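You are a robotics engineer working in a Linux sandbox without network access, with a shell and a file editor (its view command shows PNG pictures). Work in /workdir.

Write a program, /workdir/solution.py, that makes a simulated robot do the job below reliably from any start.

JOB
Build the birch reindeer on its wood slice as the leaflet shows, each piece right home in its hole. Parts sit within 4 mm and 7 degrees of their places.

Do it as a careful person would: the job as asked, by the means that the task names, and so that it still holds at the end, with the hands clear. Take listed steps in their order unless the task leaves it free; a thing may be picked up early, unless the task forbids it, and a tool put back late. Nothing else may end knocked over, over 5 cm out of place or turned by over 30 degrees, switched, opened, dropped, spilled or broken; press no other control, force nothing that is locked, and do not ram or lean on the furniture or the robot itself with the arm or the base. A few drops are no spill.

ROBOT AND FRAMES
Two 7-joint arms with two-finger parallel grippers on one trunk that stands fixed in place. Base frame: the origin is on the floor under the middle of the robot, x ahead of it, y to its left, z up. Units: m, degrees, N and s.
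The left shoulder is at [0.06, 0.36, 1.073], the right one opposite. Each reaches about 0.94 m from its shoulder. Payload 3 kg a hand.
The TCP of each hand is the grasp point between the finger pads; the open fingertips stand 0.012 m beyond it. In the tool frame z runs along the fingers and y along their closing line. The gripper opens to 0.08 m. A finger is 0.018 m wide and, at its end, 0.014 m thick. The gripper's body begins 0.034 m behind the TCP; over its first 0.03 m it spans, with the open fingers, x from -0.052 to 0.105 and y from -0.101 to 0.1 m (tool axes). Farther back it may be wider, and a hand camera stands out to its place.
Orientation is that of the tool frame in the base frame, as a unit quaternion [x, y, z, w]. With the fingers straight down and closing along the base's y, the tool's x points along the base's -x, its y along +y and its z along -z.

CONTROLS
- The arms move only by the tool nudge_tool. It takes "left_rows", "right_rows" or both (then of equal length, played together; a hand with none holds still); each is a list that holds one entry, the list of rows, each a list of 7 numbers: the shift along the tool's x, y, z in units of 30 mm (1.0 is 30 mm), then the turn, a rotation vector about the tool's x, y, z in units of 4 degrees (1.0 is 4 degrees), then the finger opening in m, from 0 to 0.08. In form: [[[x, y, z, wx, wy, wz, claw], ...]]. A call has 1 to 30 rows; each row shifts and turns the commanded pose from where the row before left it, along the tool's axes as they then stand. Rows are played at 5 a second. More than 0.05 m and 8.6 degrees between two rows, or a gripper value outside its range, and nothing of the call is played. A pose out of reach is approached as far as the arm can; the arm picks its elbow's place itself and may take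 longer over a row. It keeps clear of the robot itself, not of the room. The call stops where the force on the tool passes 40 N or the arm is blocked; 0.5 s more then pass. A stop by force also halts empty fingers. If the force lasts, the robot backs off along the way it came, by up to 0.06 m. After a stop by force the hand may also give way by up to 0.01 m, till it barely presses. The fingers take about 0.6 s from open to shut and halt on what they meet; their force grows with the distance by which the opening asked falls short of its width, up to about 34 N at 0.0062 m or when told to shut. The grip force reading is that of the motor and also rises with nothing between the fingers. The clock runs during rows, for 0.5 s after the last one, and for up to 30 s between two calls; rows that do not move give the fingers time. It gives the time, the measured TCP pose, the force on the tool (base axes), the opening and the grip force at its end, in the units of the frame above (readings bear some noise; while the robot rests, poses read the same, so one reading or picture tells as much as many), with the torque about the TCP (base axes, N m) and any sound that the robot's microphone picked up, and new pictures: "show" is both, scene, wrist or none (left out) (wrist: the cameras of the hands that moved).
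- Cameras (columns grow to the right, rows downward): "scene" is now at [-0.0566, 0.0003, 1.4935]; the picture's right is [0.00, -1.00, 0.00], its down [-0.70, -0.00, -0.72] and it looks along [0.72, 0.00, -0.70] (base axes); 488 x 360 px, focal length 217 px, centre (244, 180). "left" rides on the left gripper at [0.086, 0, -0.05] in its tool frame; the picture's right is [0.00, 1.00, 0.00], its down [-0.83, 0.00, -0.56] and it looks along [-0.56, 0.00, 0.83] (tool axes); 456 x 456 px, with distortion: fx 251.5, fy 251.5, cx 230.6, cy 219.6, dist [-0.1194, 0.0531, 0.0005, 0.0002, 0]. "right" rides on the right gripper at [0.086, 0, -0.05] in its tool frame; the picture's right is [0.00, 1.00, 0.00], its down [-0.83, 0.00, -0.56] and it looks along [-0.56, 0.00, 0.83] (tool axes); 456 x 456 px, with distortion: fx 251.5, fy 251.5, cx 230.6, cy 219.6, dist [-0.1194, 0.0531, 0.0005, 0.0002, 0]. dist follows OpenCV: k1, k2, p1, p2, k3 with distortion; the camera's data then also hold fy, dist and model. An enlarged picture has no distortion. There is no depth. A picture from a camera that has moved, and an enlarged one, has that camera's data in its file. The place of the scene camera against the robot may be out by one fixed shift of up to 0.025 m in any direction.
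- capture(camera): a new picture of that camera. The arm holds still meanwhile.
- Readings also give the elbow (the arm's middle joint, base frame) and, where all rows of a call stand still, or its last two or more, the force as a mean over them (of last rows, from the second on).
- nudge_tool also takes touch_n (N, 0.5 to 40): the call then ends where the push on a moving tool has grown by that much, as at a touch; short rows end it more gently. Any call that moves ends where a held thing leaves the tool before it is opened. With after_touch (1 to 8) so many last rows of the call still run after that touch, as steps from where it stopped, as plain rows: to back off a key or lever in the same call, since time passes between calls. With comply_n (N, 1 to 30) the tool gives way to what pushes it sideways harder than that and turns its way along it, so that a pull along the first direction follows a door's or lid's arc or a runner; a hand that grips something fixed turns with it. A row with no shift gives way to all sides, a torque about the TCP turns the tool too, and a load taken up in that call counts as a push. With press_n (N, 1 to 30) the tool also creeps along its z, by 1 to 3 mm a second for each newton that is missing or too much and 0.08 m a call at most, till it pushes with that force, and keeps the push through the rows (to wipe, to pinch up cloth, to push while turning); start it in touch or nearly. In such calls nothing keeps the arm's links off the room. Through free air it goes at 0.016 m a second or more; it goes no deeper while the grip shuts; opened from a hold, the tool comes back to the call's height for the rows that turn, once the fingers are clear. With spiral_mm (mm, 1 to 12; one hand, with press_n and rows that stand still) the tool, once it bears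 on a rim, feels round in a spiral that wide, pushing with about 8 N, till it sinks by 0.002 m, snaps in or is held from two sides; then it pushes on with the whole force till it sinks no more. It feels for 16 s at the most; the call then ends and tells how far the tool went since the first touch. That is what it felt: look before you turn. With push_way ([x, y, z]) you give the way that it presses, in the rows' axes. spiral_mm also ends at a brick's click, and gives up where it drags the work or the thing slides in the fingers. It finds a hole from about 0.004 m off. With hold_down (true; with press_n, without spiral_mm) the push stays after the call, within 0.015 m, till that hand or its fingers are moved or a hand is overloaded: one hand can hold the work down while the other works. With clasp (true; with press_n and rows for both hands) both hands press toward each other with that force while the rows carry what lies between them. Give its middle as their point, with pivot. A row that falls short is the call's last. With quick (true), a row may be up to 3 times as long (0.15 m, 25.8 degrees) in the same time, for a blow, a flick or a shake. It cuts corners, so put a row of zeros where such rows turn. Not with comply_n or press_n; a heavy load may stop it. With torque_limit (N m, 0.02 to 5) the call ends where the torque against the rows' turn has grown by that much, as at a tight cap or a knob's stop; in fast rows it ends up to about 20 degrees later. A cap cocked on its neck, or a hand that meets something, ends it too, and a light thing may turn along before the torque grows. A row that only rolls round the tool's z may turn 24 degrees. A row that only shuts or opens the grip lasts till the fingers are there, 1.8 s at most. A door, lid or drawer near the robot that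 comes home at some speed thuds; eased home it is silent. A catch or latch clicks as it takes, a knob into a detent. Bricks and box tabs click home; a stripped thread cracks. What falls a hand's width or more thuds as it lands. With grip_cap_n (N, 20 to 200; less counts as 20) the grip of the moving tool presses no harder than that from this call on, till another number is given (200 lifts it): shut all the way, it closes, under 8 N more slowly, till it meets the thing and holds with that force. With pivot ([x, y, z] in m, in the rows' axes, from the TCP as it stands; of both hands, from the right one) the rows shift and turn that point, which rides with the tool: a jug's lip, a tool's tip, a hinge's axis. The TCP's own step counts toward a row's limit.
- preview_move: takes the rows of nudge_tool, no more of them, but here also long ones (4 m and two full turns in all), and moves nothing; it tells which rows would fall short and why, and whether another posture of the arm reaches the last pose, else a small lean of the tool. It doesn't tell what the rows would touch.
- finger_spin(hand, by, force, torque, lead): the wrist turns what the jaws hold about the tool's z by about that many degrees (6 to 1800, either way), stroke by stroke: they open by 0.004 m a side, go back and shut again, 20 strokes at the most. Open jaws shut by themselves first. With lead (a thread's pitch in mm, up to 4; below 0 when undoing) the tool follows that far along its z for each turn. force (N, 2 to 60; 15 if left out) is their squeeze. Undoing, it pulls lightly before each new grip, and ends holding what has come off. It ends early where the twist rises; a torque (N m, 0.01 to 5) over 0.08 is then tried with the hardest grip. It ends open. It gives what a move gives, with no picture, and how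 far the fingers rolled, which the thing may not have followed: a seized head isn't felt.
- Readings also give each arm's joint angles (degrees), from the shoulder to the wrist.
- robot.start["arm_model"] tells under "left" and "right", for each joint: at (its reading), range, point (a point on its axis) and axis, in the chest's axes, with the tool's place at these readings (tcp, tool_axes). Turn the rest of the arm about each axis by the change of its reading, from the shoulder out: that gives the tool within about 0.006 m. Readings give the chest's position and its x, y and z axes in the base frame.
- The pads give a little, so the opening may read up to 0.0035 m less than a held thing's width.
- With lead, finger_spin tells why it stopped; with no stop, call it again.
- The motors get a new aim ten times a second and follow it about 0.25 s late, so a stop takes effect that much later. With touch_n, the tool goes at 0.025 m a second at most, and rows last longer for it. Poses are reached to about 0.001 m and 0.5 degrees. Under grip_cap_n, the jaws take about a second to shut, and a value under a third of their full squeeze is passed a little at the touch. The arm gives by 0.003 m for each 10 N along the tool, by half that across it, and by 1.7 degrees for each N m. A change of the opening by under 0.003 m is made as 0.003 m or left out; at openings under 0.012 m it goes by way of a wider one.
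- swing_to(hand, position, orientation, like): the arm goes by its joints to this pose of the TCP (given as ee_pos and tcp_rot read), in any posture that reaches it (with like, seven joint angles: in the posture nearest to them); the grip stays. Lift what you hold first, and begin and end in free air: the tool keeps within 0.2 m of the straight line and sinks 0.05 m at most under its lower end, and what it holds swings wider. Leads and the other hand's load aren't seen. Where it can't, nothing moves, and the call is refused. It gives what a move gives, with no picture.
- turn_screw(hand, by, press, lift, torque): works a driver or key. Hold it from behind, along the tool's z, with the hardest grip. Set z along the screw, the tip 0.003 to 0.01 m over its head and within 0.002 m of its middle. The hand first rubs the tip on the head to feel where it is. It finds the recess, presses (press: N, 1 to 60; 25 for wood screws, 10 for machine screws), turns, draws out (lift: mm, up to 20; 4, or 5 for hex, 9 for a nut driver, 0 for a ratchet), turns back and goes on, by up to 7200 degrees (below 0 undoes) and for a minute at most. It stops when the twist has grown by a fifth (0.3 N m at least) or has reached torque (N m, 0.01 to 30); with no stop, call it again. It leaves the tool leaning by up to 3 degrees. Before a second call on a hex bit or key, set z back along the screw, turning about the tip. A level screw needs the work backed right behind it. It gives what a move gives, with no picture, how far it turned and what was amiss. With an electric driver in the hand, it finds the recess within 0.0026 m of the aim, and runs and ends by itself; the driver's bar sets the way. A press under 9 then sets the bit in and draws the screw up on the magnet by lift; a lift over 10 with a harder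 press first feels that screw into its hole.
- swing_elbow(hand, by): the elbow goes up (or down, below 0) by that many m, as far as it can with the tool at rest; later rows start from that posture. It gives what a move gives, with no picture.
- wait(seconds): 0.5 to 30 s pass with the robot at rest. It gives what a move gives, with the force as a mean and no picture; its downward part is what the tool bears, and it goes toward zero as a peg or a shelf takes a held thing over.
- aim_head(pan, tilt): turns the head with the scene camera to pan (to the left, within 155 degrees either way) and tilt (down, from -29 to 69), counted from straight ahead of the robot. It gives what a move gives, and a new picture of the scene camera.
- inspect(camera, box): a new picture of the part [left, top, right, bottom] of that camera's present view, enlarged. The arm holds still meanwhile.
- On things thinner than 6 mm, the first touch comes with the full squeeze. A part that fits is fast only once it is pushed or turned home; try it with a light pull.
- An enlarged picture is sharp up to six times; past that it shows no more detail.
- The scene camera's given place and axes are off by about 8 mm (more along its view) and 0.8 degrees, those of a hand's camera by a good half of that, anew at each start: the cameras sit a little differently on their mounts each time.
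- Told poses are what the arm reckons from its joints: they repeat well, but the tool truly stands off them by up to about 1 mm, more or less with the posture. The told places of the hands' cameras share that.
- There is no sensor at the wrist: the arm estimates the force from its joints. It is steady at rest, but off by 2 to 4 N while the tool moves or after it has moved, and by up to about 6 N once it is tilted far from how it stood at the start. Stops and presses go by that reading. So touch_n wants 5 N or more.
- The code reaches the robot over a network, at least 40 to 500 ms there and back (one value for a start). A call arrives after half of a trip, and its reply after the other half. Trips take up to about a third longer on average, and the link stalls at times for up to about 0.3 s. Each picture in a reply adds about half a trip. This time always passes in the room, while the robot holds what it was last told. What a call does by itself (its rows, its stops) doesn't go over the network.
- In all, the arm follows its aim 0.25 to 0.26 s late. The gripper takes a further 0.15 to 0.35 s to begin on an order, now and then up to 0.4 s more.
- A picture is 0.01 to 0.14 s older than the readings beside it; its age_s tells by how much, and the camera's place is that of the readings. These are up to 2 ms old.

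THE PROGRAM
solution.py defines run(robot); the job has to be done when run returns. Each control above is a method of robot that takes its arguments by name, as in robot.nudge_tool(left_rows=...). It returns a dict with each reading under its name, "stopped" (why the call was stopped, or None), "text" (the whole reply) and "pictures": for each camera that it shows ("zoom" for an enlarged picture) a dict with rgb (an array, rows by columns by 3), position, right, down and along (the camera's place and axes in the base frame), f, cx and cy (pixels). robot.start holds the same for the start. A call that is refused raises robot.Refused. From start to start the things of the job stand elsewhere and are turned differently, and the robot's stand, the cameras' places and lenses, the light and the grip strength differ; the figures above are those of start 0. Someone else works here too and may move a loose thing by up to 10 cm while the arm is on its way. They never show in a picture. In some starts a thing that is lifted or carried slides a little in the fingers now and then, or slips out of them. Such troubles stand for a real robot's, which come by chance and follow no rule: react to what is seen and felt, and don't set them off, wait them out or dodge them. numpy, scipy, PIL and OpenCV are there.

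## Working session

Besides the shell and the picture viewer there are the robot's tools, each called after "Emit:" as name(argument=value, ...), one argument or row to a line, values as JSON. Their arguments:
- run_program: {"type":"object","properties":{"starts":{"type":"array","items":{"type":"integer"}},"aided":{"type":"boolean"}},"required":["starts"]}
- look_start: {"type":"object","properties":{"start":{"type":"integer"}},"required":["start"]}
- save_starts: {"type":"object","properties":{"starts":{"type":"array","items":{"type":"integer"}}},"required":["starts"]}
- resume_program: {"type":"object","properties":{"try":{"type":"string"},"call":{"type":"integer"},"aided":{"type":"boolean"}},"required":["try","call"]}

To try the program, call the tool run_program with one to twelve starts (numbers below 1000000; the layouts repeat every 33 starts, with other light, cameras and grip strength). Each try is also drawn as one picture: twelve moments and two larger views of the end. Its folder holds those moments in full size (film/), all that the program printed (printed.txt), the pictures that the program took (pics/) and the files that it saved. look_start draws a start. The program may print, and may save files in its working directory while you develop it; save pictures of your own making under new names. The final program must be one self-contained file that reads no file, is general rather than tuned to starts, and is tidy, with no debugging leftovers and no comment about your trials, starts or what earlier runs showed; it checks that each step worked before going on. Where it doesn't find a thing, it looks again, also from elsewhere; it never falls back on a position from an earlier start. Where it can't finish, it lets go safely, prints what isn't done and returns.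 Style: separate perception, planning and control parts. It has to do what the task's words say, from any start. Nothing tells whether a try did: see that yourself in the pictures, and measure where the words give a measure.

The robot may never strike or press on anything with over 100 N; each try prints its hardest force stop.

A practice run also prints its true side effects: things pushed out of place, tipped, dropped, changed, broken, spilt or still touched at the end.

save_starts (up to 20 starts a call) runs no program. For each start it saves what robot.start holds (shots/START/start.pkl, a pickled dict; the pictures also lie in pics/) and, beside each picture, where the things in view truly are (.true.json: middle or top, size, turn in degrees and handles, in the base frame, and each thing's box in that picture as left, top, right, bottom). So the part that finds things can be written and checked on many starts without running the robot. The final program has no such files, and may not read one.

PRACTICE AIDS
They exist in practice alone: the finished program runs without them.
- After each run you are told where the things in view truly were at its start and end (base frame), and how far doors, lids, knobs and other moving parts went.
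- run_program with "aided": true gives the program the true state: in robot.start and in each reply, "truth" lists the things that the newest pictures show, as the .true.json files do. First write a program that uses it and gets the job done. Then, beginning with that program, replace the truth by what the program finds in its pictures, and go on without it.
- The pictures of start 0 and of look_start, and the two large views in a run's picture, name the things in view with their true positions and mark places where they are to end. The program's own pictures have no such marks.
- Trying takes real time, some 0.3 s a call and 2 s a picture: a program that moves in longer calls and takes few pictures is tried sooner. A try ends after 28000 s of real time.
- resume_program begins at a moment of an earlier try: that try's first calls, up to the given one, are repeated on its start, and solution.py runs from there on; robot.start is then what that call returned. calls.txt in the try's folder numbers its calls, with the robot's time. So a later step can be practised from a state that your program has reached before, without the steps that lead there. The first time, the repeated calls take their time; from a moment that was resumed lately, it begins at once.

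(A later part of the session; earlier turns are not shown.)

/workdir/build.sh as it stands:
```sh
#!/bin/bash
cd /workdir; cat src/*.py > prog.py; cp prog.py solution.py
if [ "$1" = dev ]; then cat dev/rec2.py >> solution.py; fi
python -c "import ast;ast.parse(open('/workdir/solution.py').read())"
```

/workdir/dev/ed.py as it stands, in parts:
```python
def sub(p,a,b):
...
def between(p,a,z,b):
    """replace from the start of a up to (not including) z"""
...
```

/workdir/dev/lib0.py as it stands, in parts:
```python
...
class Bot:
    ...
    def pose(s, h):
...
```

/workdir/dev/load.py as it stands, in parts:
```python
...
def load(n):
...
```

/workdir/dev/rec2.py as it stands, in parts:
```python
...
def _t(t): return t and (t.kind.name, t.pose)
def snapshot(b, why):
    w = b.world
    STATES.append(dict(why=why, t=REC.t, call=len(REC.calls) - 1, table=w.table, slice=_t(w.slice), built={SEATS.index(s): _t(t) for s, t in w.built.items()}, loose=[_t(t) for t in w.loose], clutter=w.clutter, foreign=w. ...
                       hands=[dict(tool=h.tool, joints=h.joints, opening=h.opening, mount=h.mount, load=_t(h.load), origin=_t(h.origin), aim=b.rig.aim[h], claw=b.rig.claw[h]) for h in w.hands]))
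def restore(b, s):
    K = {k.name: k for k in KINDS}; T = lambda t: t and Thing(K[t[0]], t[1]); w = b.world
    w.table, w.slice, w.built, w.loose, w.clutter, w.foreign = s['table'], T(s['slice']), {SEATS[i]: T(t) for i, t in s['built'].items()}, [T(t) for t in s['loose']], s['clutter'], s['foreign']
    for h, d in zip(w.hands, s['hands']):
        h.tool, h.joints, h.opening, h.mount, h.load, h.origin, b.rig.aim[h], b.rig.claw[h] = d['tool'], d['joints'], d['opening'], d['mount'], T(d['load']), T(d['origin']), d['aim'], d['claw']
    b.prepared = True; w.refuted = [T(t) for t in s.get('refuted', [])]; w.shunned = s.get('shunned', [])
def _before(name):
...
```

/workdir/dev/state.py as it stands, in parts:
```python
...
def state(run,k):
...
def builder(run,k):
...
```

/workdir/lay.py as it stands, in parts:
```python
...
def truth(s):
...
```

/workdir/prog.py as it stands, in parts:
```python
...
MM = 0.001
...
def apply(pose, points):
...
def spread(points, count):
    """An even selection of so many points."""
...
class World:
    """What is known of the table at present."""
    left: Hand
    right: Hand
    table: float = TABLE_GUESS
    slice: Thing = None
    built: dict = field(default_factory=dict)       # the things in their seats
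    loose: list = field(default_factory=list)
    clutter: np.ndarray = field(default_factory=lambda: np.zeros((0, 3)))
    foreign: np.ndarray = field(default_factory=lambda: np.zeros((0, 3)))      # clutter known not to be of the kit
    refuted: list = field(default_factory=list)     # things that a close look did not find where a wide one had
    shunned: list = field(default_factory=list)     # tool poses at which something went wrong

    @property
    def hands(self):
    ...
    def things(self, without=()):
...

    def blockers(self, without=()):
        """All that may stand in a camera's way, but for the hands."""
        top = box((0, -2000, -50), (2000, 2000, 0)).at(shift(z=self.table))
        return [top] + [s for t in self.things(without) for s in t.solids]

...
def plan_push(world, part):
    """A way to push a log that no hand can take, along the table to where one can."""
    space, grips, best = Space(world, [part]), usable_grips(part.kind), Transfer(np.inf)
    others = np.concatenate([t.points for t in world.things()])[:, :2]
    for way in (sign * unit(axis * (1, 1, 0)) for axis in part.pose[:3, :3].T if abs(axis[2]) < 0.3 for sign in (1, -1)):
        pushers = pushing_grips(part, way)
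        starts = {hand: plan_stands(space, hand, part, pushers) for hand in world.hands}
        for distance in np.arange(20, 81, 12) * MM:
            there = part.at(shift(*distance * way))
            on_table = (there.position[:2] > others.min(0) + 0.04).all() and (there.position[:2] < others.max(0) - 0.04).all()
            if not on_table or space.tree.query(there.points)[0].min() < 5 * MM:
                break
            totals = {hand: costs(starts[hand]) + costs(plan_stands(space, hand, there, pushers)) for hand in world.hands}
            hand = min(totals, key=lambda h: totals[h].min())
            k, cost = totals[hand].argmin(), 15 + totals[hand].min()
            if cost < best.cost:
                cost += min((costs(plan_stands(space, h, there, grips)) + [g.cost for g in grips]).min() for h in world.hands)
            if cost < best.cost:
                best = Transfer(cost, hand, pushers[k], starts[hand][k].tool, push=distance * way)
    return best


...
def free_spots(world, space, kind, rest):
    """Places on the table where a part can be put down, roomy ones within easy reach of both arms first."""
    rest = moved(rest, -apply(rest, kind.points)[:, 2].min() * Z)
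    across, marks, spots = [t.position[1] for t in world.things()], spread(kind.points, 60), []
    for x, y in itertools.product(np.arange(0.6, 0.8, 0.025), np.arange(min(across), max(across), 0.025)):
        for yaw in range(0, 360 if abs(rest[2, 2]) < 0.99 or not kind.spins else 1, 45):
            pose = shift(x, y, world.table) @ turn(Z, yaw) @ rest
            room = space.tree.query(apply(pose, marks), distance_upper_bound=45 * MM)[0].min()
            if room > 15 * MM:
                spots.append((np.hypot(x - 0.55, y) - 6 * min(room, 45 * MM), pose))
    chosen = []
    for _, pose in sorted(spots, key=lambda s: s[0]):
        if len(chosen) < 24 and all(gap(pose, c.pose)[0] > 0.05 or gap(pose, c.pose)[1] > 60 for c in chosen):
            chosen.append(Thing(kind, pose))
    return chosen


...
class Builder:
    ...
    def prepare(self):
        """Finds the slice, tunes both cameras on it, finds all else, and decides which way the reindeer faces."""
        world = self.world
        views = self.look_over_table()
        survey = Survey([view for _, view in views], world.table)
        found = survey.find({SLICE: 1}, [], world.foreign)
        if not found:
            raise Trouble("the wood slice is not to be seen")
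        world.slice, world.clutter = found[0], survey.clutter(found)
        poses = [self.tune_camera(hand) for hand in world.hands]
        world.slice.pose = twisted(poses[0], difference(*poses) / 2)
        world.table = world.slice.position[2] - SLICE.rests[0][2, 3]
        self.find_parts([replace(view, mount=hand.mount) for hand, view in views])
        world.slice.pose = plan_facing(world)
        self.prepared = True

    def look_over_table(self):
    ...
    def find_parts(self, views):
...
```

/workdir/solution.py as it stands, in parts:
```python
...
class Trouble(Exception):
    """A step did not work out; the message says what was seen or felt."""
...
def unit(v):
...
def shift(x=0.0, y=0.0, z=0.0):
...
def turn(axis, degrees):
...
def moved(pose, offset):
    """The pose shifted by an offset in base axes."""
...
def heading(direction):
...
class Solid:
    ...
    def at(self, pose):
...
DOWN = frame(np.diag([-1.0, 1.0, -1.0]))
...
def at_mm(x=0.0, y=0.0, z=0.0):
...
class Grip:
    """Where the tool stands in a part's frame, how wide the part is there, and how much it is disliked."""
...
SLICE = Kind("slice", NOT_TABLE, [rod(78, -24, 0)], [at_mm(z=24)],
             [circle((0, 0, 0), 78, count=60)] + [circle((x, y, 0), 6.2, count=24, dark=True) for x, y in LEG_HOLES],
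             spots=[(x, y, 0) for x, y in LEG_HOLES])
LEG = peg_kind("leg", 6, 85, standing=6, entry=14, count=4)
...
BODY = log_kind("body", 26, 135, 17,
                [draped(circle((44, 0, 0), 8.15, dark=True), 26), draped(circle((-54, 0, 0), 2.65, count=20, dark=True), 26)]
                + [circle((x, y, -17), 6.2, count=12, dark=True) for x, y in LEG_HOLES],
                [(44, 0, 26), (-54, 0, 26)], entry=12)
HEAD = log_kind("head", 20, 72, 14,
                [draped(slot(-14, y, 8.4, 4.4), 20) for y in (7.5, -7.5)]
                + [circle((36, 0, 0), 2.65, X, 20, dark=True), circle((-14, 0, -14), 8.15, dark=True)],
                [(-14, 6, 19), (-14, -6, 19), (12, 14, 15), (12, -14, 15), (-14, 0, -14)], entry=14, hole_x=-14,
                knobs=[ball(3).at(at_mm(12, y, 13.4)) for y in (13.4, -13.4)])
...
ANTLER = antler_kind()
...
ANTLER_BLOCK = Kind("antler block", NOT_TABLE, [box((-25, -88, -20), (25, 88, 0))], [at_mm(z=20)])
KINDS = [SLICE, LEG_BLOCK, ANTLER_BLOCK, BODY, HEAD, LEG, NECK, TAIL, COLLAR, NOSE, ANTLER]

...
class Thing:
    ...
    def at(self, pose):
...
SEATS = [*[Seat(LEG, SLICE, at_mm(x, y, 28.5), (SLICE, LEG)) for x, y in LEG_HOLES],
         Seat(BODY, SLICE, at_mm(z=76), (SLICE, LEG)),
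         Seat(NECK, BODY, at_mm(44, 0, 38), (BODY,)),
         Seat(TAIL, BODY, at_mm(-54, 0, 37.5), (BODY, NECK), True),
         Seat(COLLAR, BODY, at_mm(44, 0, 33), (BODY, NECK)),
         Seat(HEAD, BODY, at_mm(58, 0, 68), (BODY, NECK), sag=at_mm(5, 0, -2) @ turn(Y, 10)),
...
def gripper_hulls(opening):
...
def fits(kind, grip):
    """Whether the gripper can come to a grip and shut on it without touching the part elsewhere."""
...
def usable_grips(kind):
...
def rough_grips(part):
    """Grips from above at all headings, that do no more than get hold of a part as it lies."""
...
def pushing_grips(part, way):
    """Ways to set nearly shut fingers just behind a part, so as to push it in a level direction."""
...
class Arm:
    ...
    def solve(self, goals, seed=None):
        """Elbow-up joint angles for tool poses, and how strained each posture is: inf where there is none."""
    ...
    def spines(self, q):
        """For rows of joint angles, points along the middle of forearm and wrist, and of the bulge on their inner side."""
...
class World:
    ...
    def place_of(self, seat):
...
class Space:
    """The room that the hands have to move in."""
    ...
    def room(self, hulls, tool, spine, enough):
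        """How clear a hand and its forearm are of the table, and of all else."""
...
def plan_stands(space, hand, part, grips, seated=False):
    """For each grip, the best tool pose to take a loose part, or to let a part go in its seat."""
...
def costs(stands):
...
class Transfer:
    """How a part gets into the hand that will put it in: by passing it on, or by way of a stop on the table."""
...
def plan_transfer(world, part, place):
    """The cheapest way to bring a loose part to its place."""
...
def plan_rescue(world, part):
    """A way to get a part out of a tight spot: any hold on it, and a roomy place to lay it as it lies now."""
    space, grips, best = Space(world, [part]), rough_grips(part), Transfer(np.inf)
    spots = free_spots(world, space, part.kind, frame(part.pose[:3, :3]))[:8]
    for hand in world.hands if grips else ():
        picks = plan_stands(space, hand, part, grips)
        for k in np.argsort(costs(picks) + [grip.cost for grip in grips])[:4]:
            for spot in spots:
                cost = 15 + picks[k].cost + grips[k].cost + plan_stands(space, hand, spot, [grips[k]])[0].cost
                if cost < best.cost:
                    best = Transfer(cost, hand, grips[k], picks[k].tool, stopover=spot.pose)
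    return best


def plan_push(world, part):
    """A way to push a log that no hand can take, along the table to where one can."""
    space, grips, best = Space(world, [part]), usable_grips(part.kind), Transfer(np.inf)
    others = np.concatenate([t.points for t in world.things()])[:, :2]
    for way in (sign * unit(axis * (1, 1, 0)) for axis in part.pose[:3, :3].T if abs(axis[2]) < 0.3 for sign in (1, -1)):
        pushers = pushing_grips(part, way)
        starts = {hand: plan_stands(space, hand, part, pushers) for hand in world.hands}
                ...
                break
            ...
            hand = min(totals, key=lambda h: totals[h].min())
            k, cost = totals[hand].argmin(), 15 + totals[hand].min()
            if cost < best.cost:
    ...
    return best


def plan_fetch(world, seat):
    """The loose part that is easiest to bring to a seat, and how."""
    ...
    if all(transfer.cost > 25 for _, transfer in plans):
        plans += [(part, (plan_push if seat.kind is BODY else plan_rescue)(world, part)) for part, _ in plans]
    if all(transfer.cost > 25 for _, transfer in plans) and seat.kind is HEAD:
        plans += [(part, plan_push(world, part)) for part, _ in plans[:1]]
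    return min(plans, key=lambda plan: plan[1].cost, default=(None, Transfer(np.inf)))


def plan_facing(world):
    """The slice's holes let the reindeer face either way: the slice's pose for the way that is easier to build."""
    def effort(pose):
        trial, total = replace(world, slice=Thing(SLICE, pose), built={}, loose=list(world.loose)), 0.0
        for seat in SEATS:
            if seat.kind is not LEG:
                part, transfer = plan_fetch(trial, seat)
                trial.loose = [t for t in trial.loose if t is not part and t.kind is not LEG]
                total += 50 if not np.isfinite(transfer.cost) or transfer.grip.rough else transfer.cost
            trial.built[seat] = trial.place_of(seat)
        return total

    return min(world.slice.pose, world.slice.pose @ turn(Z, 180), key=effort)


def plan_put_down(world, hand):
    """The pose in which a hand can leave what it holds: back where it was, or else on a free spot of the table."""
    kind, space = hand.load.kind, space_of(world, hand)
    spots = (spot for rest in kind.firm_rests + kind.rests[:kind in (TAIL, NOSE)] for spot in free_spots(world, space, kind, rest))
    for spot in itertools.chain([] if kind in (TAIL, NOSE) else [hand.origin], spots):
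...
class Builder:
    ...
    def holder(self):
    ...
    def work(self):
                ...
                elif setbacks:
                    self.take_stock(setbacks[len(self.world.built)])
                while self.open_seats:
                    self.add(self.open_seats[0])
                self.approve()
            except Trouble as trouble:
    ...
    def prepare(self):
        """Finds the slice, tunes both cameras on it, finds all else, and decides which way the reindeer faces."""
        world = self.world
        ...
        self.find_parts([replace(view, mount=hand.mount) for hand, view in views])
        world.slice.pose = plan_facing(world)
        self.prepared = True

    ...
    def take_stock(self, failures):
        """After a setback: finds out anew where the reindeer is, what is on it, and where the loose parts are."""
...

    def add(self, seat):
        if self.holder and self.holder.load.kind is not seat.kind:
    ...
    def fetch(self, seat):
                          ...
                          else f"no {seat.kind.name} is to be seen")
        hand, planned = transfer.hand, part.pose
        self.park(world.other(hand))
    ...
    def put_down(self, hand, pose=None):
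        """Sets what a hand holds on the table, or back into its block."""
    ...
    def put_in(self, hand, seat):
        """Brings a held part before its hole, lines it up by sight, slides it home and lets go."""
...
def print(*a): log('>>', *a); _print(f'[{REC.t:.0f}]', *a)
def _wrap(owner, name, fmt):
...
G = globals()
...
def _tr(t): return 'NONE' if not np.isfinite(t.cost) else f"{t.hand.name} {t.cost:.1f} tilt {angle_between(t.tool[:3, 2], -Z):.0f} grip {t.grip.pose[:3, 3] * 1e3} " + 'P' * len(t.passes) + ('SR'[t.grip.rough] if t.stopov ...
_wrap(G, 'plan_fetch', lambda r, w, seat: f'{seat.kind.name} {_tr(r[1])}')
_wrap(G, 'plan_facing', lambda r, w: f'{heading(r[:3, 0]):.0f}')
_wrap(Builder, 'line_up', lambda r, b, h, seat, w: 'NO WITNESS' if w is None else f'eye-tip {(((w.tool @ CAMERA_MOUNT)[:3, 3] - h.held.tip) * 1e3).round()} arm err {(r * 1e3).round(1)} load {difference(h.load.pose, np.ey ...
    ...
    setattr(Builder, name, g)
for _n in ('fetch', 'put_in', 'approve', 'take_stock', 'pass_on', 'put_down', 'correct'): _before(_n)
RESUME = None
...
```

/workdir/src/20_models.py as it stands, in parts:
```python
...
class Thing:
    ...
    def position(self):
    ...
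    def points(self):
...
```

```bash
cd /workdir; cat > /tmp/t.py <<'E'
import sys; sys.path.insert(0,'dev'); sys.path.insert(0,'.')
import state, numpy as np, time
import solution as S
from solution import *
from builtins import print
b=state.builder('025_start82',8); w=b.world
body=[t for t in w.loose if t.kind is BODY][0]; sp=Space(w,[body]); G=usable_grips(BODY)
P=body.pose
for way in (P[:3,0],-P[:3,0],P[:3,1],-P[:3,1]):
    way=unit(way*(1,1,0)); pu=pushing_grips(body,way); print('way',way,len(pu),[np.sort(costs(plan_stands(sp,h,body,pu)))[:3] for h in w.hands])
    for d in (0.02,0.035,0.05,0.065,0.075):
        t=body.at(shift(*d*way)); r=sp.tree.query(t.points)[0].min()
        if r<0.004: break
        print('  ',d,r.round(4),[costs(plan_stands(sp,h,t,G)).min().round(1) for h in w.hands],[costs(plan_stands(sp,h,t,pu)).min().round(1) for h in w.hands])
t=body.at(shift(*-0.065*P[:3,0])); res=[]
for x,(z,roll),tilt,way in itertools.product((-42,-28,-14,0),((5,0),(8,6),(8,12),(10,16),(8,-12),(10,-16),(8,-6)),range(-60,61,10),(0,180)):
    g=turn(X,roll)@at_mm(x,0,z)@turn(Y,tilt)@turn(Z,way)@DOWN; T=t.pose@g
    q,st=w.left.arm.solve([T])
    if np.isfinite(st[0]) and fits(BODY,Grip(g,0.052)):
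        r=sp.room(gripper_hulls(0.064),T,w.left.arm.spines(q)[0],0.02); res.append((round(r[1]*1e3,1),round(r[0]*1e3,1),x,z,roll,tilt,way,st[0].round(1),(sp.tree.query(w.left.arm.spines(q)[0])[0].min()*1e3-75).round()))
for r in sorted(res)[::-1][:8]: print(*r)
E
OMP_NUM_THREADS=1 python /tmp/t.py
```

```text
way [ 0.24 -0.97  0.  ] 40 [array([inf, inf, inf]), array([inf, inf, inf])]
   0.02 0.0302 [np.float64(inf), np.float64(inf)] [np.float64(inf), np.float64(2.3)]
   0.035 0.0302 [np.float64(inf), np.float64(inf)] [np.float64(inf), np.float64(1.9)]
   0.05 0.0302 [np.float64(inf), np.float64(inf)] [np.float64(inf), np.float64(1.5)]
   0.065 0.0302 [np.float64(inf), np.float64(inf)] [np.float64(inf), np.float64(inf)]
   0.075 0.0302 [np.float64(inf), np.float64(inf)] [np.float64(inf), np.float64(inf)]
way [-0.24  0.97 -0.  ] 40 [array([inf, inf, inf]), array([0.63, 0.86, 0.95])]
   0.02 0.0322 [np.float64(inf), np.float64(inf)] [np.float64(inf), np.float64(0.6)]
   0.035 0.0358 [np.float64(inf), np.float64(inf)] [np.float64(inf), np.float64(0.6)]
   0.05 0.0266 [np.float64(inf), np.float64(inf)] [np.float64(inf), np.float64(1.3)]
   0.065 0.0117 [np.float64(inf), np.float64(inf)] [np.float64(inf), np.float64(1.4)]
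way [0.97 0.24 0.  ] 32 [array([inf, inf, inf]), array([inf, inf, inf])]
   0.02 0.0102 [np.float64(inf), np.float64(inf)] [np.float64(inf), np.float64(inf)]
way [-0.97 -0.24 -0.  ] 32 [array([inf, inf, inf]), array([inf, inf, inf])]
   0.02 0.0246 [np.float64(inf), np.float64(5.5)] [np.float64(inf), np.float64(inf)]
   0.035 0.0098 [np.float64(inf), np.float64(4.2)] [np.float64(inf), np.float64(inf)]
-9.5 0.6 0 10 16 -20 0 2.0 12.0
-11.2 1.7 -14 8 12 -20 0 1.9 1.0
-12.4 0.4 0 10 16 -30 0 1.1 -8.0
-12.9 0.6 -14 10 16 -20 0 1.0 3.0
-13.7 1.7 -28 8 12 -20 0 1.0 -8.0
-13.7 1.1 -28 10 16 -10 0 1.4 13.0
-13.7 0.6 -28 10 16 -20 0 0.5 -7.0
-13.9 2.2 -42 8 12 -10 0 1.4 1.0
```

```bash
cd /workdir; cat > /tmp/t.py <<'E'
import sys; sys.path.insert(0,'dev'); sys.path.insert(0,'.')
import state, numpy as np, time
import solution as S
from solution import *
from builtins import print
b=state.builder('025_start82',8); w=b.world
body=[t for t in w.loose if t.kind is BODY][0]; sp=Space(w,[body]); G=usable_grips(BODY)
P=body.pose
def show(t,sp=sp):
    o=[]
    for h in w.hands:
        c=costs(plan_stands(sp,h,t,G)); k=c.argmin(); o.append(f'{c[k]:.1f} n{np.isfinite(c).sum()} x{G[k].pose[0,3]*1e3:.0f} z{G[k].pose[:3,2]}')
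    return f'{sp.tree.query(t.points)[0].min():.3f} '+' | '.join(o)
for piv in (30,67):
  for a in (8,14,20,25):
    print(piv,a,show(Thing(BODY,P@at_mm(piv)@turn(Z,-a)@at_mm(-piv))))
print('pull',show(body.at(shift(*-0.02*P[:3,1]))))
w.built={}; sp=Space(w,[body])
for d in (0,0.035,0.05,0.065): print('nolegs',d,show(body.at(shift(*-d*P[:3,0])),sp))
E
OMP_NUM_THREADS=1 python /tmp/t.py
```

```text
30 8 0.034 inf n0 x-42 z[ 0.  0. -1.] | inf n0 x-42 z[ 0.  0. -1.]
30 14 0.036 inf n0 x-42 z[ 0.  0. -1.] | inf n0 x-42 z[ 0.  0. -1.]
30 20 0.026 inf n0 x-42 z[ 0.  0. -1.] | inf n0 x-42 z[ 0.  0. -1.]
30 25 0.018 inf n0 x-42 z[ 0.  0. -1.] | inf n0 x-42 z[ 0.  0. -1.]
67 8 0.029 inf n0 x-42 z[ 0.  0. -1.] | inf n0 x-42 z[ 0.  0. -1.]
67 14 0.027 inf n0 x-42 z[ 0.  0. -1.] | inf n0 x-42 z[ 0.  0. -1.]
67 20 0.013 inf n0 x-42 z[ 0.  0. -1.] | inf n0 x-42 z[ 0.  0. -1.]
67 25 0.002 inf n0 x-42 z[ 0.  0. -1.] | inf n0 x-42 z[ 0.  0. -1.]
pull 0.025 inf n0 x-42 z[ 0.  0. -1.] | 5.5 n2 x42 z[-0.26  0.2  -0.94]
nolegs 0 0.030 inf n0 x-42 z[ 0.  0. -1.] | inf n0 x-42 z[ 0.  0. -1.]
nolegs 0.035 0.036 6.4 n1 x-42 z[ 0.57  0.17 -0.8 ] | inf n0 x-42 z[ 0.  0. -1.]
nolegs 0.05 0.027 3.1 n2 x-42 z[ 0.26  0.2  -0.94] | inf n0 x-42 z[ 0.  0. -1.]
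nolegs 0.065 0.012 2.3 n3 x-42 z[ 0.26  0.2  -0.94] | inf n0 x-42 z[ 0.  0. -1.]
```

```bash
cd /workdir; python - <<'E'
import sys; sys.path.insert(0,'dev')
from ed import *
sub('mod','''KINDS = [''','''LOGS = BODY, HEAD
KINDS = [''')
sub('pla','''    """A way to get a part out of a tight spot: any hold on it, and a roomy place to lay it as it lies now."""
    space, grips, best = Space(world, [part]), rough_grips(part), Transfer(np.inf)
''','''    """A way to get a part out of a tight spot: any hold on it, and a roomy place to lay it as it lies now.
    Failing that, a log may be pushed."""
    space, best = Space(world, [part]), Transfer(np.inf)
    grips = rough_grips(part) + (usable_grips(part.kind) if part.kind in LOGS else [])
''')
sub('pla','''                    best = Transfer(cost, hand, grips[k], picks[k].tool, stopover=spot.pose)
    return best
''','''                    best = Transfer(cost, hand, grips[k], picks[k].tool, stopover=spot.pose)
    return min(best, plan_push(world, part), key=lambda t: t.cost) if best.cost > 25 and part.kind in LOGS else best
''')
sub('pla','''        plans += [(part, (plan_push if seat.kind is BODY else plan_rescue)(world, part)) for part, _ in plans]
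    if all(transfer.cost > 25 for _, transfer in plans) and seat.kind is HEAD:
        plans += [(part, plan_push(world, part)) for part, _ in plans[:1]]
''','''        plans += [(part, plan_rescue(world, part)) for part, _ in plans]
''')
sub('pla','''            k, cost = totals[hand].argmin(), 15 + totals[hand].min()''','''            k, cost = totals[hand].argmin(), 20 + totals[hand].min()''')
between('pla','''def plan_facing(world):''','''def plan_put_down''','''def plan_facing(world):
    """The slice's holes let the reindeer face either way. Gives the slice's pose for the way that is easier
    to build, and the parts that will be hemmed in when their turn comes."""
    def forecast(pose):
        trial, effort, hemmed_in = replace(world, slice=Thing(SLICE, pose), built={}, loose=list(world.loose)), 0.0, []
        for seat in SEATS:
            if seat.kind is not LEG:
                plans = [(plan_transfer(trial, t, trial.place_of(seat)).cost, t) for t in trial.loose if t.kind is seat.kind]
                cost, part = min(plans, key=lambda plan: plan[0], default=(0.0, None))
                trial.loose = [t for t in trial.loose if t is not part and t.kind is not LEG]
                effort += min(cost, 50)
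                hemmed_in += [part] if cost > 25 and seat.kind is not ANTLER else []
            trial.built[seat] = trial.place_of(seat)
        return effort, pose, hemmed_in

    return min(forecast(world.slice.pose), forecast(world.slice.pose @ turn(Z, 180)), key=lambda f: f[0])[1:]


''')
sub('job','''                    self.take_stock(setbacks[len(self.world.built)])
''','''                    self.take_stock(setbacks[len(self.world.built)])
                if not (self.world.built or self.holder):
                    self.lay_out()
''')
sub('job','''        """Finds the slice, tunes both cameras on it, finds all else, and decides which way the reindeer faces."""''','''        """Finds the slice, tunes both cameras on it, and finds all else."""''')
sub('job','''        world.slice.pose = plan_facing(world)
''','')
between('job','''    def add(self, seat):''','''        hand, planned = transfer.hand, part.pose''','''    def lay_out(self):
        """Decides which way the reindeer faces, and moves out what it would hem in."""
        world = self.world
        world.slice.pose, hemmed_in = plan_facing(world)
        for part, _ in itertools.product(hemmed_in, range(5)):
            if part in world.loose and np.isfinite((transfer := plan_rescue(world, part)).cost):
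                self.fetch(part, transfer)

    def add(self, seat):
        if self.holder and self.holder.load.kind is not seat.kind:
            self.put_down(self.holder)
        for _ in range(6):
            if not self.holder:
                part, transfer = plan_fetch(self.world, seat)
                if not np.isfinite(transfer.cost):
                    raise Trouble(f"no way was found to bring the {seat.kind.name} to its place" if part
                                  else f"no {seat.kind.name} is to be seen")
                self.fetch(part, transfer)
        if not self.holder:
            raise Trouble(f"the {seat.kind.name} could not be taken up")
        self.put_in(self.holder, seat)
        print(f"The {seat.kind.name} is in.")

    def fetch(self, part, transfer):
        """Takes up a part. Ends with empty hands if it lies otherwise than thought, or has to be moved first."""
        world, rig = self.world, self.rig
''')
sub('rec',"""lambda r, w: f'{heading(r[:3, 0]):.0f}')""","""lambda r, w: f'{heading(r[0][:3, 0]):.0f} {[t.kind.name for t in r[1]]}')
_wrap(G, 'plan_rescue', lambda r, w, part: f'{part.kind.name} {_tr(r)}')""")
sub('rec',"""for _n in ('fetch', ""","""for _n in ('add', 'lay_out', """)
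E
./build.sh dev; cat > /tmp/t.py <<'E'
import sys; sys.path.insert(0,'dev'); sys.path.insert(0,'.')
import state, numpy as np, time
import solution as S
from solution import *
from builtins import print
b=state.builder('025_start82',0); w=b.world
t0=time.time(); p,hem=plan_facing(w); print(hem and hem[0].kind.name,round(time.time()-t0,1)); body=hem[0]
for k in range(2):
    tr=plan_rescue(w,body); print(S._tr(tr),tr.stopover if tr.stopover is None else tr.stopover[:3,3],round(time.time()-t0,1))
    if tr.push is not None: body.pose=moved(body.pose,tr.push)
E
OMP_NUM_THREADS=1 python /tmp/t.py
```

```text
body 23.8
right 28.4 tilt 32 grip [98.5  0.  12. ]  push [-16.53  65.96  -0.  ] None 25.4
left 20.2 tilt 30 grip [-42.   0.   5.] S [0.6  0.15 0.76] 26.4
```

```bash
cd /workdir; python - <<'E'
import sys; sys.path.insert(0,'dev')
from ed import *
sub('pla','''    slice: Thing = None
    built:''','''    extent: np.ndarray = None                       # the corners of the stretch that the kit lay on at first
    slice: Thing = None
    built:''')
sub('pla','''    def blockers(self, without=()):''','''    def on_table(self, points):
        return bool(((points[:, :2] > self.extent[0] - 5 * MM) & (points[:, :2] < self.extent[1] + 5 * MM)).all())

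    def blockers(self, without=()):''')
sub('pla','''    others = np.concatenate([t.points for t in world.things()])[:, :2]
''','')
sub('pla','''            on_table = (there.position[:2] > others.min(0) + 0.04).all() and (there.position[:2] < others.max(0) - 0.04).all()
            if not on_table or space''','''            if not world.on_table(there.points) or space''')
sub('pla','''    across, marks, spots = [t.position[1] for t in world.things()], spread(kind.points, 60), []
    for x, y in itertools.product(np.arange(0.6, 0.8, 0.025), np.arange(min(across), max(across), 0.025)):''','''    marks, spots = spread(kind.points, 60), []
    for x, y in itertools.product(*(np.arange(low + 0.015, high, 0.02) for low, high in world.extent.T)):''')
sub('pla','''            if room > 15 * MM:
''','''            if room > 15 * MM and world.on_table(apply(pose, marks)):
''')
sub('job','''        self.find_parts([replace(view, mount=hand.mount) for hand, view in views])
''','''        self.find_parts([replace(view, mount=hand.mount) for hand, view in views])
        footprints = np.concatenate([t.points[:, :2] for t in world.things() if t.kind is not ANTLER])
        world.extent = np.array([footprints.min(0), footprints.max(0)])
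''')
sub('rec',"table=w.table, slice=_t(w.slice), built=","table=w.table, extent=w.extent, slice=_t(w.slice), built=")
sub('rec',"    b.prepared = True; w.refuted","    f = np.concatenate([t.points[:, :2] for t in w.things()]); w.extent = s.get('extent', np.array([f.min(0), f.max(0)]))\n    b.prepared = True; w.refuted")
E
./build.sh dev; OMP_NUM_THREADS=1 python /tmp/t.py; python - <<'E'
import sys; sys.path.insert(0,'.')
from lay import truth
import numpy as np
for n in range(0,33):
    T=truth(n); k=[t for t in T if not any(w in t['name'] for w in('pick','cup','candle','advent','wreath'))]; c=np.array([t['centre'] for t in k]); p=[t['centre'] for t in T if 'pick' in t['name']]
    print(n,c[:,:2].min(0).round(2),c[:,:2].max(0).round(2),end=' | ')
E
```

```text
body 21.1
right 28.4 tilt 32 grip [98.5  0.  12. ]  push [-16.53  65.96  -0.  ] None 22.4
left 20.8 tilt 30 grip [-42.   0.   5.] S [ 0.65 -0.08  0.76] 23.2
0 [ 0.58 -0.26] [0.82 0.39] | 1 [ 0.55 -0.32] [0.83 0.26] | 2 [ 0.58 -0.19] [0.75 0.44] | 3 [ 0.58 -0.22] [0.83 0.45] | 4 [ 0.61 -0.16] [0.88 0.49] | 5 [ 0.62 -0.23] [0.87 0.35] | 6 [ 0.62 -0.3 ] [0.89 0.33] | 7 [ 0.64 -0.27] [0.9  0.38] | 8 [ 0.59 -0.32] [0.8  0.32] | 9 [ 0.62 -0.16] [0.84 0.47] | 10 [ 0.57 -0.2 ] [0.81 0.41] | 11 [ 0.59 -0.32] [0.77 0.23] | 12 [ 0.6  -0.26] [0.85 0.38] | 13 [ 0.62 -0.21] [0.83 0.44] | 14 [ 0.59 -0.29] [0.83 0.32] | 15 [ 0.55 -0.2 ] [0.84 0.44] | 16 [ 0.64 -0.13] [0.85 0.47] | 17 [ 0.56 -0.32] [0.81 0.31] | 18 [ 0.59 -0.36] [0.8  0.28] | 19 [ 0.58 -0.18] [0.8  0.35] | 20 [ 0.6  -0.24] [0.82 0.4 ] | 21 [ 0.58 -0.21] [0.83 0.45] | 22 [ 0.56 -0.24] [0.84 0.35] | 23 [ 0.58 -0.19] [0.79 0.43] | 24 [ 0.55 -0.32] [0.79 0.3 ] | 25 [ 0.59 -0.34] [0.84 0.29] | 26 [ 0.57 -0.35] [0.87 0.26] | 27 [ 0.68 -0.3 ] [0.86 0.35] | 28 [ 0.64 -0.31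] [0.88 0.29] | 29 [ 0.64 -0.19] [0.9 0.4] | 30 [ 0.56 -0.26] [0.88 0.38] | 31 [ 0.56 -0.35] [0.81 0.31] | 32 [ 0.58 -0.29] [0.83 0.34] | 
```

Emit:
run_program(
  starts=[82,70,75,79,93],
)

```text
start 82: the program ran to its end; ended at 1434 s after 900 calls; force stops 1, the hardest at 40 N; side effects: rd nose is still touched; picture: runs/028_start82/film.png
truly, at the start (base frame, m): small birch slice middle [0.806, 0.137, 0.752], turned 83.0 degrees; thin birch leg middle [0.638, 0.469, 0.788], turned -88.0 degrees; thin birch leg middle [0.698, 0.471, 0.788], turned -88.0 degrees; reindeer body middle [0.853, -0.081, 0.761], turned 104.0 degrees; thick birch neck middle [0.691, 0.07, 0.77], turned 123.0 degrees; red collar ring middle [0.643, 0.029, 0.747], turned -68.0 degrees; reindeer head middle [0.822, 0.303, 0.757], turned 61.0 degrees; brown antler middle [0.772, -0.126, 0.781], turned 7.0 degrees; brown antler middle [0.767, -0.081, 0.781], turned 7.0 degrees; red nose middle [0.704, 0.257, 0.758], turned 130.0 degrees; white pompom tail middle [0.676, 0.134, 0.76], turned 164.0 degrees; antler block middle [0.746, -0.056, 0.75], turned 7.0 degrees; brass candle cup middle [0.647, 0.705, 0.756], turned -90.0 degrees; brass candle cup middle [0.647, 0.635, 0.756], turned -90.0 degrees; brass candle cup middle [0.647, 0.775, 0.756], turned -90.0 degrees; boxwood pick middle [0.668, 0.56, 0.773], turned -90.0 degrees
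truly, at the end (base frame, m): small birch slice middle [0.843, 0.161, 0.752], turned 85.0 degrees; thin birch leg middle [0.858, 0.202, 0.792], turned -140.0 degrees; reindeer body middle [0.843, 0.161, 0.844], turned 85.0 degrees; reindeer head middle [0.838, 0.1, 0.91], turned 85.0 degrees; red nose middle [0.636, 0.057, 0.758], turned -163.0 degrees; antler block middle [0.75, -0.061, 0.75], turned 6.0 degrees; leg block middle [0.67, 0.415, 0.75], turned -88.0 degrees; reindeer leaflet middle [1.022, 0.078, 0.873], turned -92.0 degrees
[298] Setback: the slice is not where it was.
[350] The leg is in.
[411] The leg is in.
[467] The leg is in.
[546] The leg is in.
[599] The body is in.
[652] The neck is in.
[711] The tail is in.
[780] The collar is in.
[834] The head is in.
[888] The antler is in.
[983] The antler is in.
[1015] Setback: the nose is no longer in the left hand.
[1110] Setback: the nose is not where it was.
[1221] Setback: the right hand was stopped: stopped in row 1 (right hand): the force on the tool passed its limit at 40 N (the readings are from after the stop); the commanded pose is now the measured one.
[1297] Setback: no way was found to bring the nose to its place.
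[1434] Setback: the left hand fell short of its goal.
[1434] Setback: there is no place to put the nose down.
[1434] Setback: there is no place to put the nose down.
[1434] Setback: there is no place to put the nose down.
[1434] Not done: clearing the left hand, as there is no place to put the nose down.
[1434] Not done: nose
real 1021s cpu 141s calls 901 pics 166

start 70: the program ran to its end; ended at 1255 s after 686 calls; force stops 0; side effects: none; picture: runs/028_start70/film.png
truly, at the start (base frame, m): small birch slice middle [0.757, 0.118, 0.752], turned -90.0 degrees; thin birch leg middle [0.818, 0.491, 0.788], turned -103.0 degrees; thin birch leg middle [0.876, 0.478, 0.788], turned -103.0 degrees; thin birch leg middle [0.806, 0.437, 0.788], turned -103.0 degrees; thin birch leg middle [0.864, 0.424, 0.788], turned -103.0 degrees; reindeer body middle [0.621, -0.021, 0.761], turned -89.0 degrees; thick birch neck middle [0.669, 0.272, 0.77], turned 143.0 degrees; red collar ring middle [0.606, 0.317, 0.747], turned 20.0 degrees; reindeer head middle [0.825, 0.243, 0.757], turned 23.0 degrees; brown antler middle [0.792, -0.158, 0.781], turned -23.0 degrees; brown antler middle [0.81, -0.116, 0.781], turned -23.0 degrees; red nose middle [0.703, -0.064, 0.758], turned -159.0 degrees; white pompom tail middle [0.728, 0.302, 0.76], turned 83.0 degrees; antler block middle [0.804, -0.084, 0.75], turned -23.0 degrees; brass candle cup middle [0.647, 0.705, 0.756], turned -90.0 degrees; brass candle cup middle [0.647, 0.775, 0.756], turned -90.0 degrees
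truly, at the end (base frame, m): small birch slice middle [0.757, 0.117, 0.752], turned -90.0 degrees; thin birch leg middle [0.768, 0.16, 0.792], turned -176.0 degrees; thin birch leg middle [0.746, 0.159, 0.792], turned -149.0 degrees; thin birch leg middle [0.768, 0.075, 0.792], turned -86.0 degrees; thin birch leg middle [0.746, 0.075, 0.792], turned -120.0 degrees; reindeer body middle [0.757, 0.117, 0.844], turned 90.0 degrees; thick birch neck middle [0.759, 0.072, 0.878], turned -136.0 degrees; red collar ring middle [0.758, 0.073, 0.873], turned -6.0 degrees; reindeer head middle [0.761, 0.054, 0.909], turned 90.0 degrees; brown antler middle [0.789, 0.06, 0.945], turned 1.0 degrees; brown antler middle [0.738, 0.06, 0.949], turned -179.0 degrees; red nose middle [0.761, 0.017, 0.899], turned -130.0 degrees; white pompom tail middle [0.757, 0.171, 0.868], turned 98.0 degrees; boxwood pick middle [0.668, 0.56, 0.773], turned -90.0 degrees; brass candle cup middle [0.647, 0.635, 0.756], turned -90.0 degrees; boxwood pick middle [0.746, 0.56, 0.773], turned -90.0 degrees
[266] The leg is in.
[333] The leg is in.
[396] The leg is in.
[466] The leg is in.
[540] The body is in.
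[614] The neck is in.
[717] The tail is in.
[792] The collar is in.
[860] The head is in.
[936] The antler is in.
[1093] The antler is in.
[1163] The nose is in.
[1255] The reindeer is built, and every piece was seen in its place.
real 908s cpu 78s calls 687 pics 113

start 75: the program ran to its end; ended at 1105 s after 635 calls; force stops 0; side effects: none; picture: runs/028_start75/film.png
truly, at the start (base frame, m): small birch slice middle [0.835, 0.167, 0.752], turned 176.0 degrees; thin birch leg middle [0.708, 0.472, 0.788], turned -124.0 degrees; thin birch leg middle [0.758, 0.439, 0.788], turned -124.0 degrees; thin birch leg middle [0.678, 0.426, 0.788], turned -124.0 degrees; thin birch leg middle [0.728, 0.393, 0.788], turned -124.0 degrees; reindeer body middle [0.656, -0.092, 0.761], turned -97.0 degrees; thick birch neck middle [0.625, 0.148, 0.77], turned 47.0 degrees; red collar ring middle [0.664, 0.233, 0.747], turned -148.0 degrees; reindeer head middle [0.689, 0.1, 0.757], turned -109.0 degrees; brown antler middle [0.753, -0.164, 0.781], turned -10.0 degrees; brown antler middle [0.761, -0.12, 0.781], turned -10.0 degrees; red nose middle [0.815, 0.049, 0.758], turned -136.0 degrees; white pompom tail middle [0.652, 0.287, 0.76], turned 173.0 degrees; antler block middle [0.749, -0.09, 0.75], turned -10.0 degrees; leg block middle [0.703, 0.41, 0.75], turned -124.0 degrees; boxwood pick middle [0.668, 0.56, 0.773], turned -90.0 degrees
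truly, at the end (base frame, m): small birch slice middle [0.835, 0.167, 0.752], turned 176.0 degrees; thin birch leg middle [0.877, 0.175, 0.792], turned 128.0 degrees; thin birch leg middle [0.876, 0.153, 0.792], turned 129.0 degrees; thin birch leg middle [0.794, 0.182, 0.792], turned -171.0 degrees; thin birch leg middle [0.792, 0.16, 0.792], turned -49.0 degrees; reindeer body middle [0.835, 0.167, 0.844], turned -4.0 degrees; thick birch neck middle [0.79, 0.169, 0.878], turned 161.0 degrees; red collar ring middle [0.79, 0.169, 0.873], turned 102.0 degrees; reindeer head middle [0.772, 0.169, 0.909], turned -4.0 degrees; brown antler middle [0.779, 0.193, 0.948], turned 86.0 degrees; brown antler middle [0.776, 0.142, 0.946], turned -93.0 degrees; red nose middle [0.735, 0.172, 0.898], turned 132.0 degrees; white pompom tail middle [0.889, 0.163, 0.868], turned 4.0 degrees; boxwood pick middle [0.668, 0.56, 0.773], turned -90.0 degrees; brass candle cup middle [0.647, 0.635, 0.756], turned -90.0 degrees; boxwood pick middle [0.746, 0.56, 0.773], turned -90.0 degrees
[242] The leg is in.
[302] The leg is in.
[358] The leg is in.
[421] The leg is in.
[479] The body is in.
[540] The neck is in.
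[606] The tail is in.
[680] The collar is in.
[700] Setback: the head is not where it was.
[860] The head is in.
[928] The antler is in.
[994] The antler is in.
[1067] The nose is in.
[1105] The reindeer is built, and every piece was seen in its place.
real 798s cpu 94s calls 636 pics 118

start 79: the program ran to its end; ended at 1237 s after 682 calls; force stops 0; side effects: none; picture: runs/028_start79/film.png
truly, at the start (base frame, m): small birch slice middle [0.789, 0.087, 0.752], turned -82.0 degrees; thin birch leg middle [0.74, 0.424, 0.788], turned -75.0 degrees; thin birch leg middle [0.798, 0.439, 0.788], turned -75.0 degrees; thin birch leg middle [0.755, 0.37, 0.788], turned -75.0 degrees; thin birch leg middle [0.813, 0.386, 0.788], turned -75.0 degrees; reindeer body middle [0.62, -0.162, 0.761], turned -85.0 degrees; thick birch neck middle [0.662, 0.356, 0.77], turned 41.0 degrees; red collar ring middle [0.787, 0.23, 0.747], turned -159.0 degrees; reindeer head middle [0.643, 0.051, 0.757], turned 116.0 degrees; brown antler middle [0.754, -0.185, 0.781], turned -12.0 degrees; brown antler middle [0.763, -0.141, 0.781], turned -12.0 degrees; red nose middle [0.661, 0.135, 0.758], turned 106.0 degrees; white pompom tail middle [0.827, -0.211, 0.76], turned -108.0 degrees; antler block middle [0.752, -0.111, 0.75], turned -12.0 degrees; boxwood pick middle [0.668, 0.51, 0.773], turned -90.0 degrees; leg block middle [0.784, 0.378, 0.75], turned -75.0 degrees
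truly, at the end (base frame, m): small birch slice middle [0.788, 0.087, 0.752], turned -82.0 degrees; thin birch leg middle [0.794, 0.13, 0.792], turned -143.0 degrees; thin birch leg middle [0.772, 0.127, 0.792], turned -157.0 degrees; thin birch leg middle [0.783, 0.043, 0.792], turned 128.0 degrees; thin birch leg middle [0.805, 0.047, 0.792], turned -128.0 degrees; reindeer body middle [0.788, 0.086, 0.844], turned 98.0 degrees; thick birch neck middle [0.794, 0.041, 0.878], turned 173.0 degrees; red collar ring middle [0.794, 0.042, 0.873], turned -136.0 degrees; reindeer head middle [0.796, 0.024, 0.909], turned 98.0 degrees; brown antler middle [0.77, 0.026, 0.947], turned -173.0 degrees; brown antler middle [0.821, 0.033, 0.947], turned 8.0 degrees; red nose middle [0.801, -0.013, 0.899], turned -1.0 degrees; white pompom tail middle [0.781, 0.14, 0.868], turned -175.0 degrees; boxwood pick middle [0.668, 0.51, 0.773], turned -90.0 degrees; brass candle cup middle [0.647, 0.585, 0.756], turned -90.0 degrees; boxwood pick middle [0.746, 0.51, 0.773], turned -90.0 degrees
[253] The leg is in.
[320] The leg is in.
[386] The leg is in.
[445] The leg is in.
[482] Setback: a move of the right hand was refused: it found no way there; nothing moved.
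[595] The body is in.
[665] The neck is in.
[704] Setback: a move of the right hand was refused: it found no way there; nothing moved.
[754] Setback: a move of the right hand was refused: it found no way there; nothing moved.
[842] The tail is in.
[918] The collar is in.
[981] The head is in.
[1052] The antler is in.
[1124] The antler is in.
[1198] The nose is in.
[1237] The reindeer is built, and every piece was seen in its place.
real 902s cpu 86s calls 680 pics 121

start 93: the program ran to its end; ended at 1792 s after 1076 calls; force stops 0; side effects: none; picture: runs/028_start93/film.png
truly, at the start (base frame, m): small birch slice middle [0.814, 0.002, 0.752], turned -90.0 degrees; thin birch leg middle [0.697, 0.315, 0.788], turned -59.0 degrees; thin birch leg middle [0.749, 0.346, 0.788], turned -59.0 degrees; thin birch leg middle [0.725, 0.268, 0.788], turned -59.0 degrees; thin birch leg middle [0.777, 0.299, 0.788], turned -59.0 degrees; reindeer body middle [0.676, -0.27, 0.761], turned 79.0 degrees; thick birch neck middle [0.773, 0.141, 0.77], turned -123.0 degrees; red collar ring middle [0.679, 0.092, 0.747], turned -17.0 degrees; reindeer head middle [0.679, -0.117, 0.757], turned -34.0 degrees; brown antler middle [0.793, -0.295, 0.781], turned -3.0 degrees; brown antler middle [0.795, -0.25, 0.781], turned -3.0 degrees; red nose middle [0.701, -0.048, 0.758], turned -88.0 degrees; white pompom tail middle [0.859, -0.256, 0.76], turned 154.0 degrees; boxwood pick middle [0.718, 0.41, 0.773], turned -90.0 degrees; leg block middle [0.751, 0.283, 0.75], turned -59.0 degrees; antler block middle [0.779, -0.222, 0.75], turned -3.0 degrees
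truly, at the end (base frame, m): small birch slice middle [0.814, 0.002, 0.752], turned -90.0 degrees; thin birch leg middle [0.825, 0.044, 0.792], turned 150.0 degrees; thin birch leg middle [0.803, 0.044, 0.792], turned -73.0 degrees; thin birch leg middle [0.803, -0.04, 0.792], turned -180.0 degrees; thin birch leg middle [0.825, -0.04, 0.792], turned -119.0 degrees; reindeer body middle [0.814, 0.002, 0.844], turned 90.0 degrees; thick birch neck middle [0.813, -0.044, 0.878], turned -44.0 degrees; red collar ring middle [0.814, -0.043, 0.873], turned -45.0 degrees; reindeer head middle [0.813, -0.061, 0.909], turned 91.0 degrees; brown antler middle [0.837, -0.055, 0.948], turned 1.0 degrees; brown antler middle [0.786, -0.055, 0.946], turned -180.0 degrees; red nose middle [0.82, -0.122, 0.747], turned 33.0 degrees; white pompom tail middle [0.814, 0.056, 0.868], turned -160.0 degrees; boxwood pick middle [0.718, 0.41, 0.773], turned -90.0 degrees; brass candle cup middle [0.697, 0.485, 0.756], turned -90.0 degrees; brass candle cup middle [0.697, 0.555, 0.756], turned -90.0 degrees
[229] The leg is in.
[288] The leg is in.
[348] The leg is in.
[406] The leg is in.
[460] The body is in.
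[522] The neck is in.
[585] The tail is in.
[649] The collar is in.
[707] The head is in.
[767] The antler is in.
[827] The antler is in.
[849] Setback: the nose is not where it was.
[1017] Setback: the nose cannot be put in as it is held.
[1057] Setback: the nose cannot be put in as it is held.
[1188] Setback: the nose is not where it was.
[1296] Setback: the nose is not where it was.
[1418] Setback: a move of the right hand was refused: it found no way there; nothing moved.
[1547] Setback: the nose is not where it was.
[1702] The nose is in.
[1772] The antler is no longer in its place.
[1772] Setback: a part has come off again.
[1792] Not done: antler
real 1194s cpu 166s calls 1076 pics 212
```

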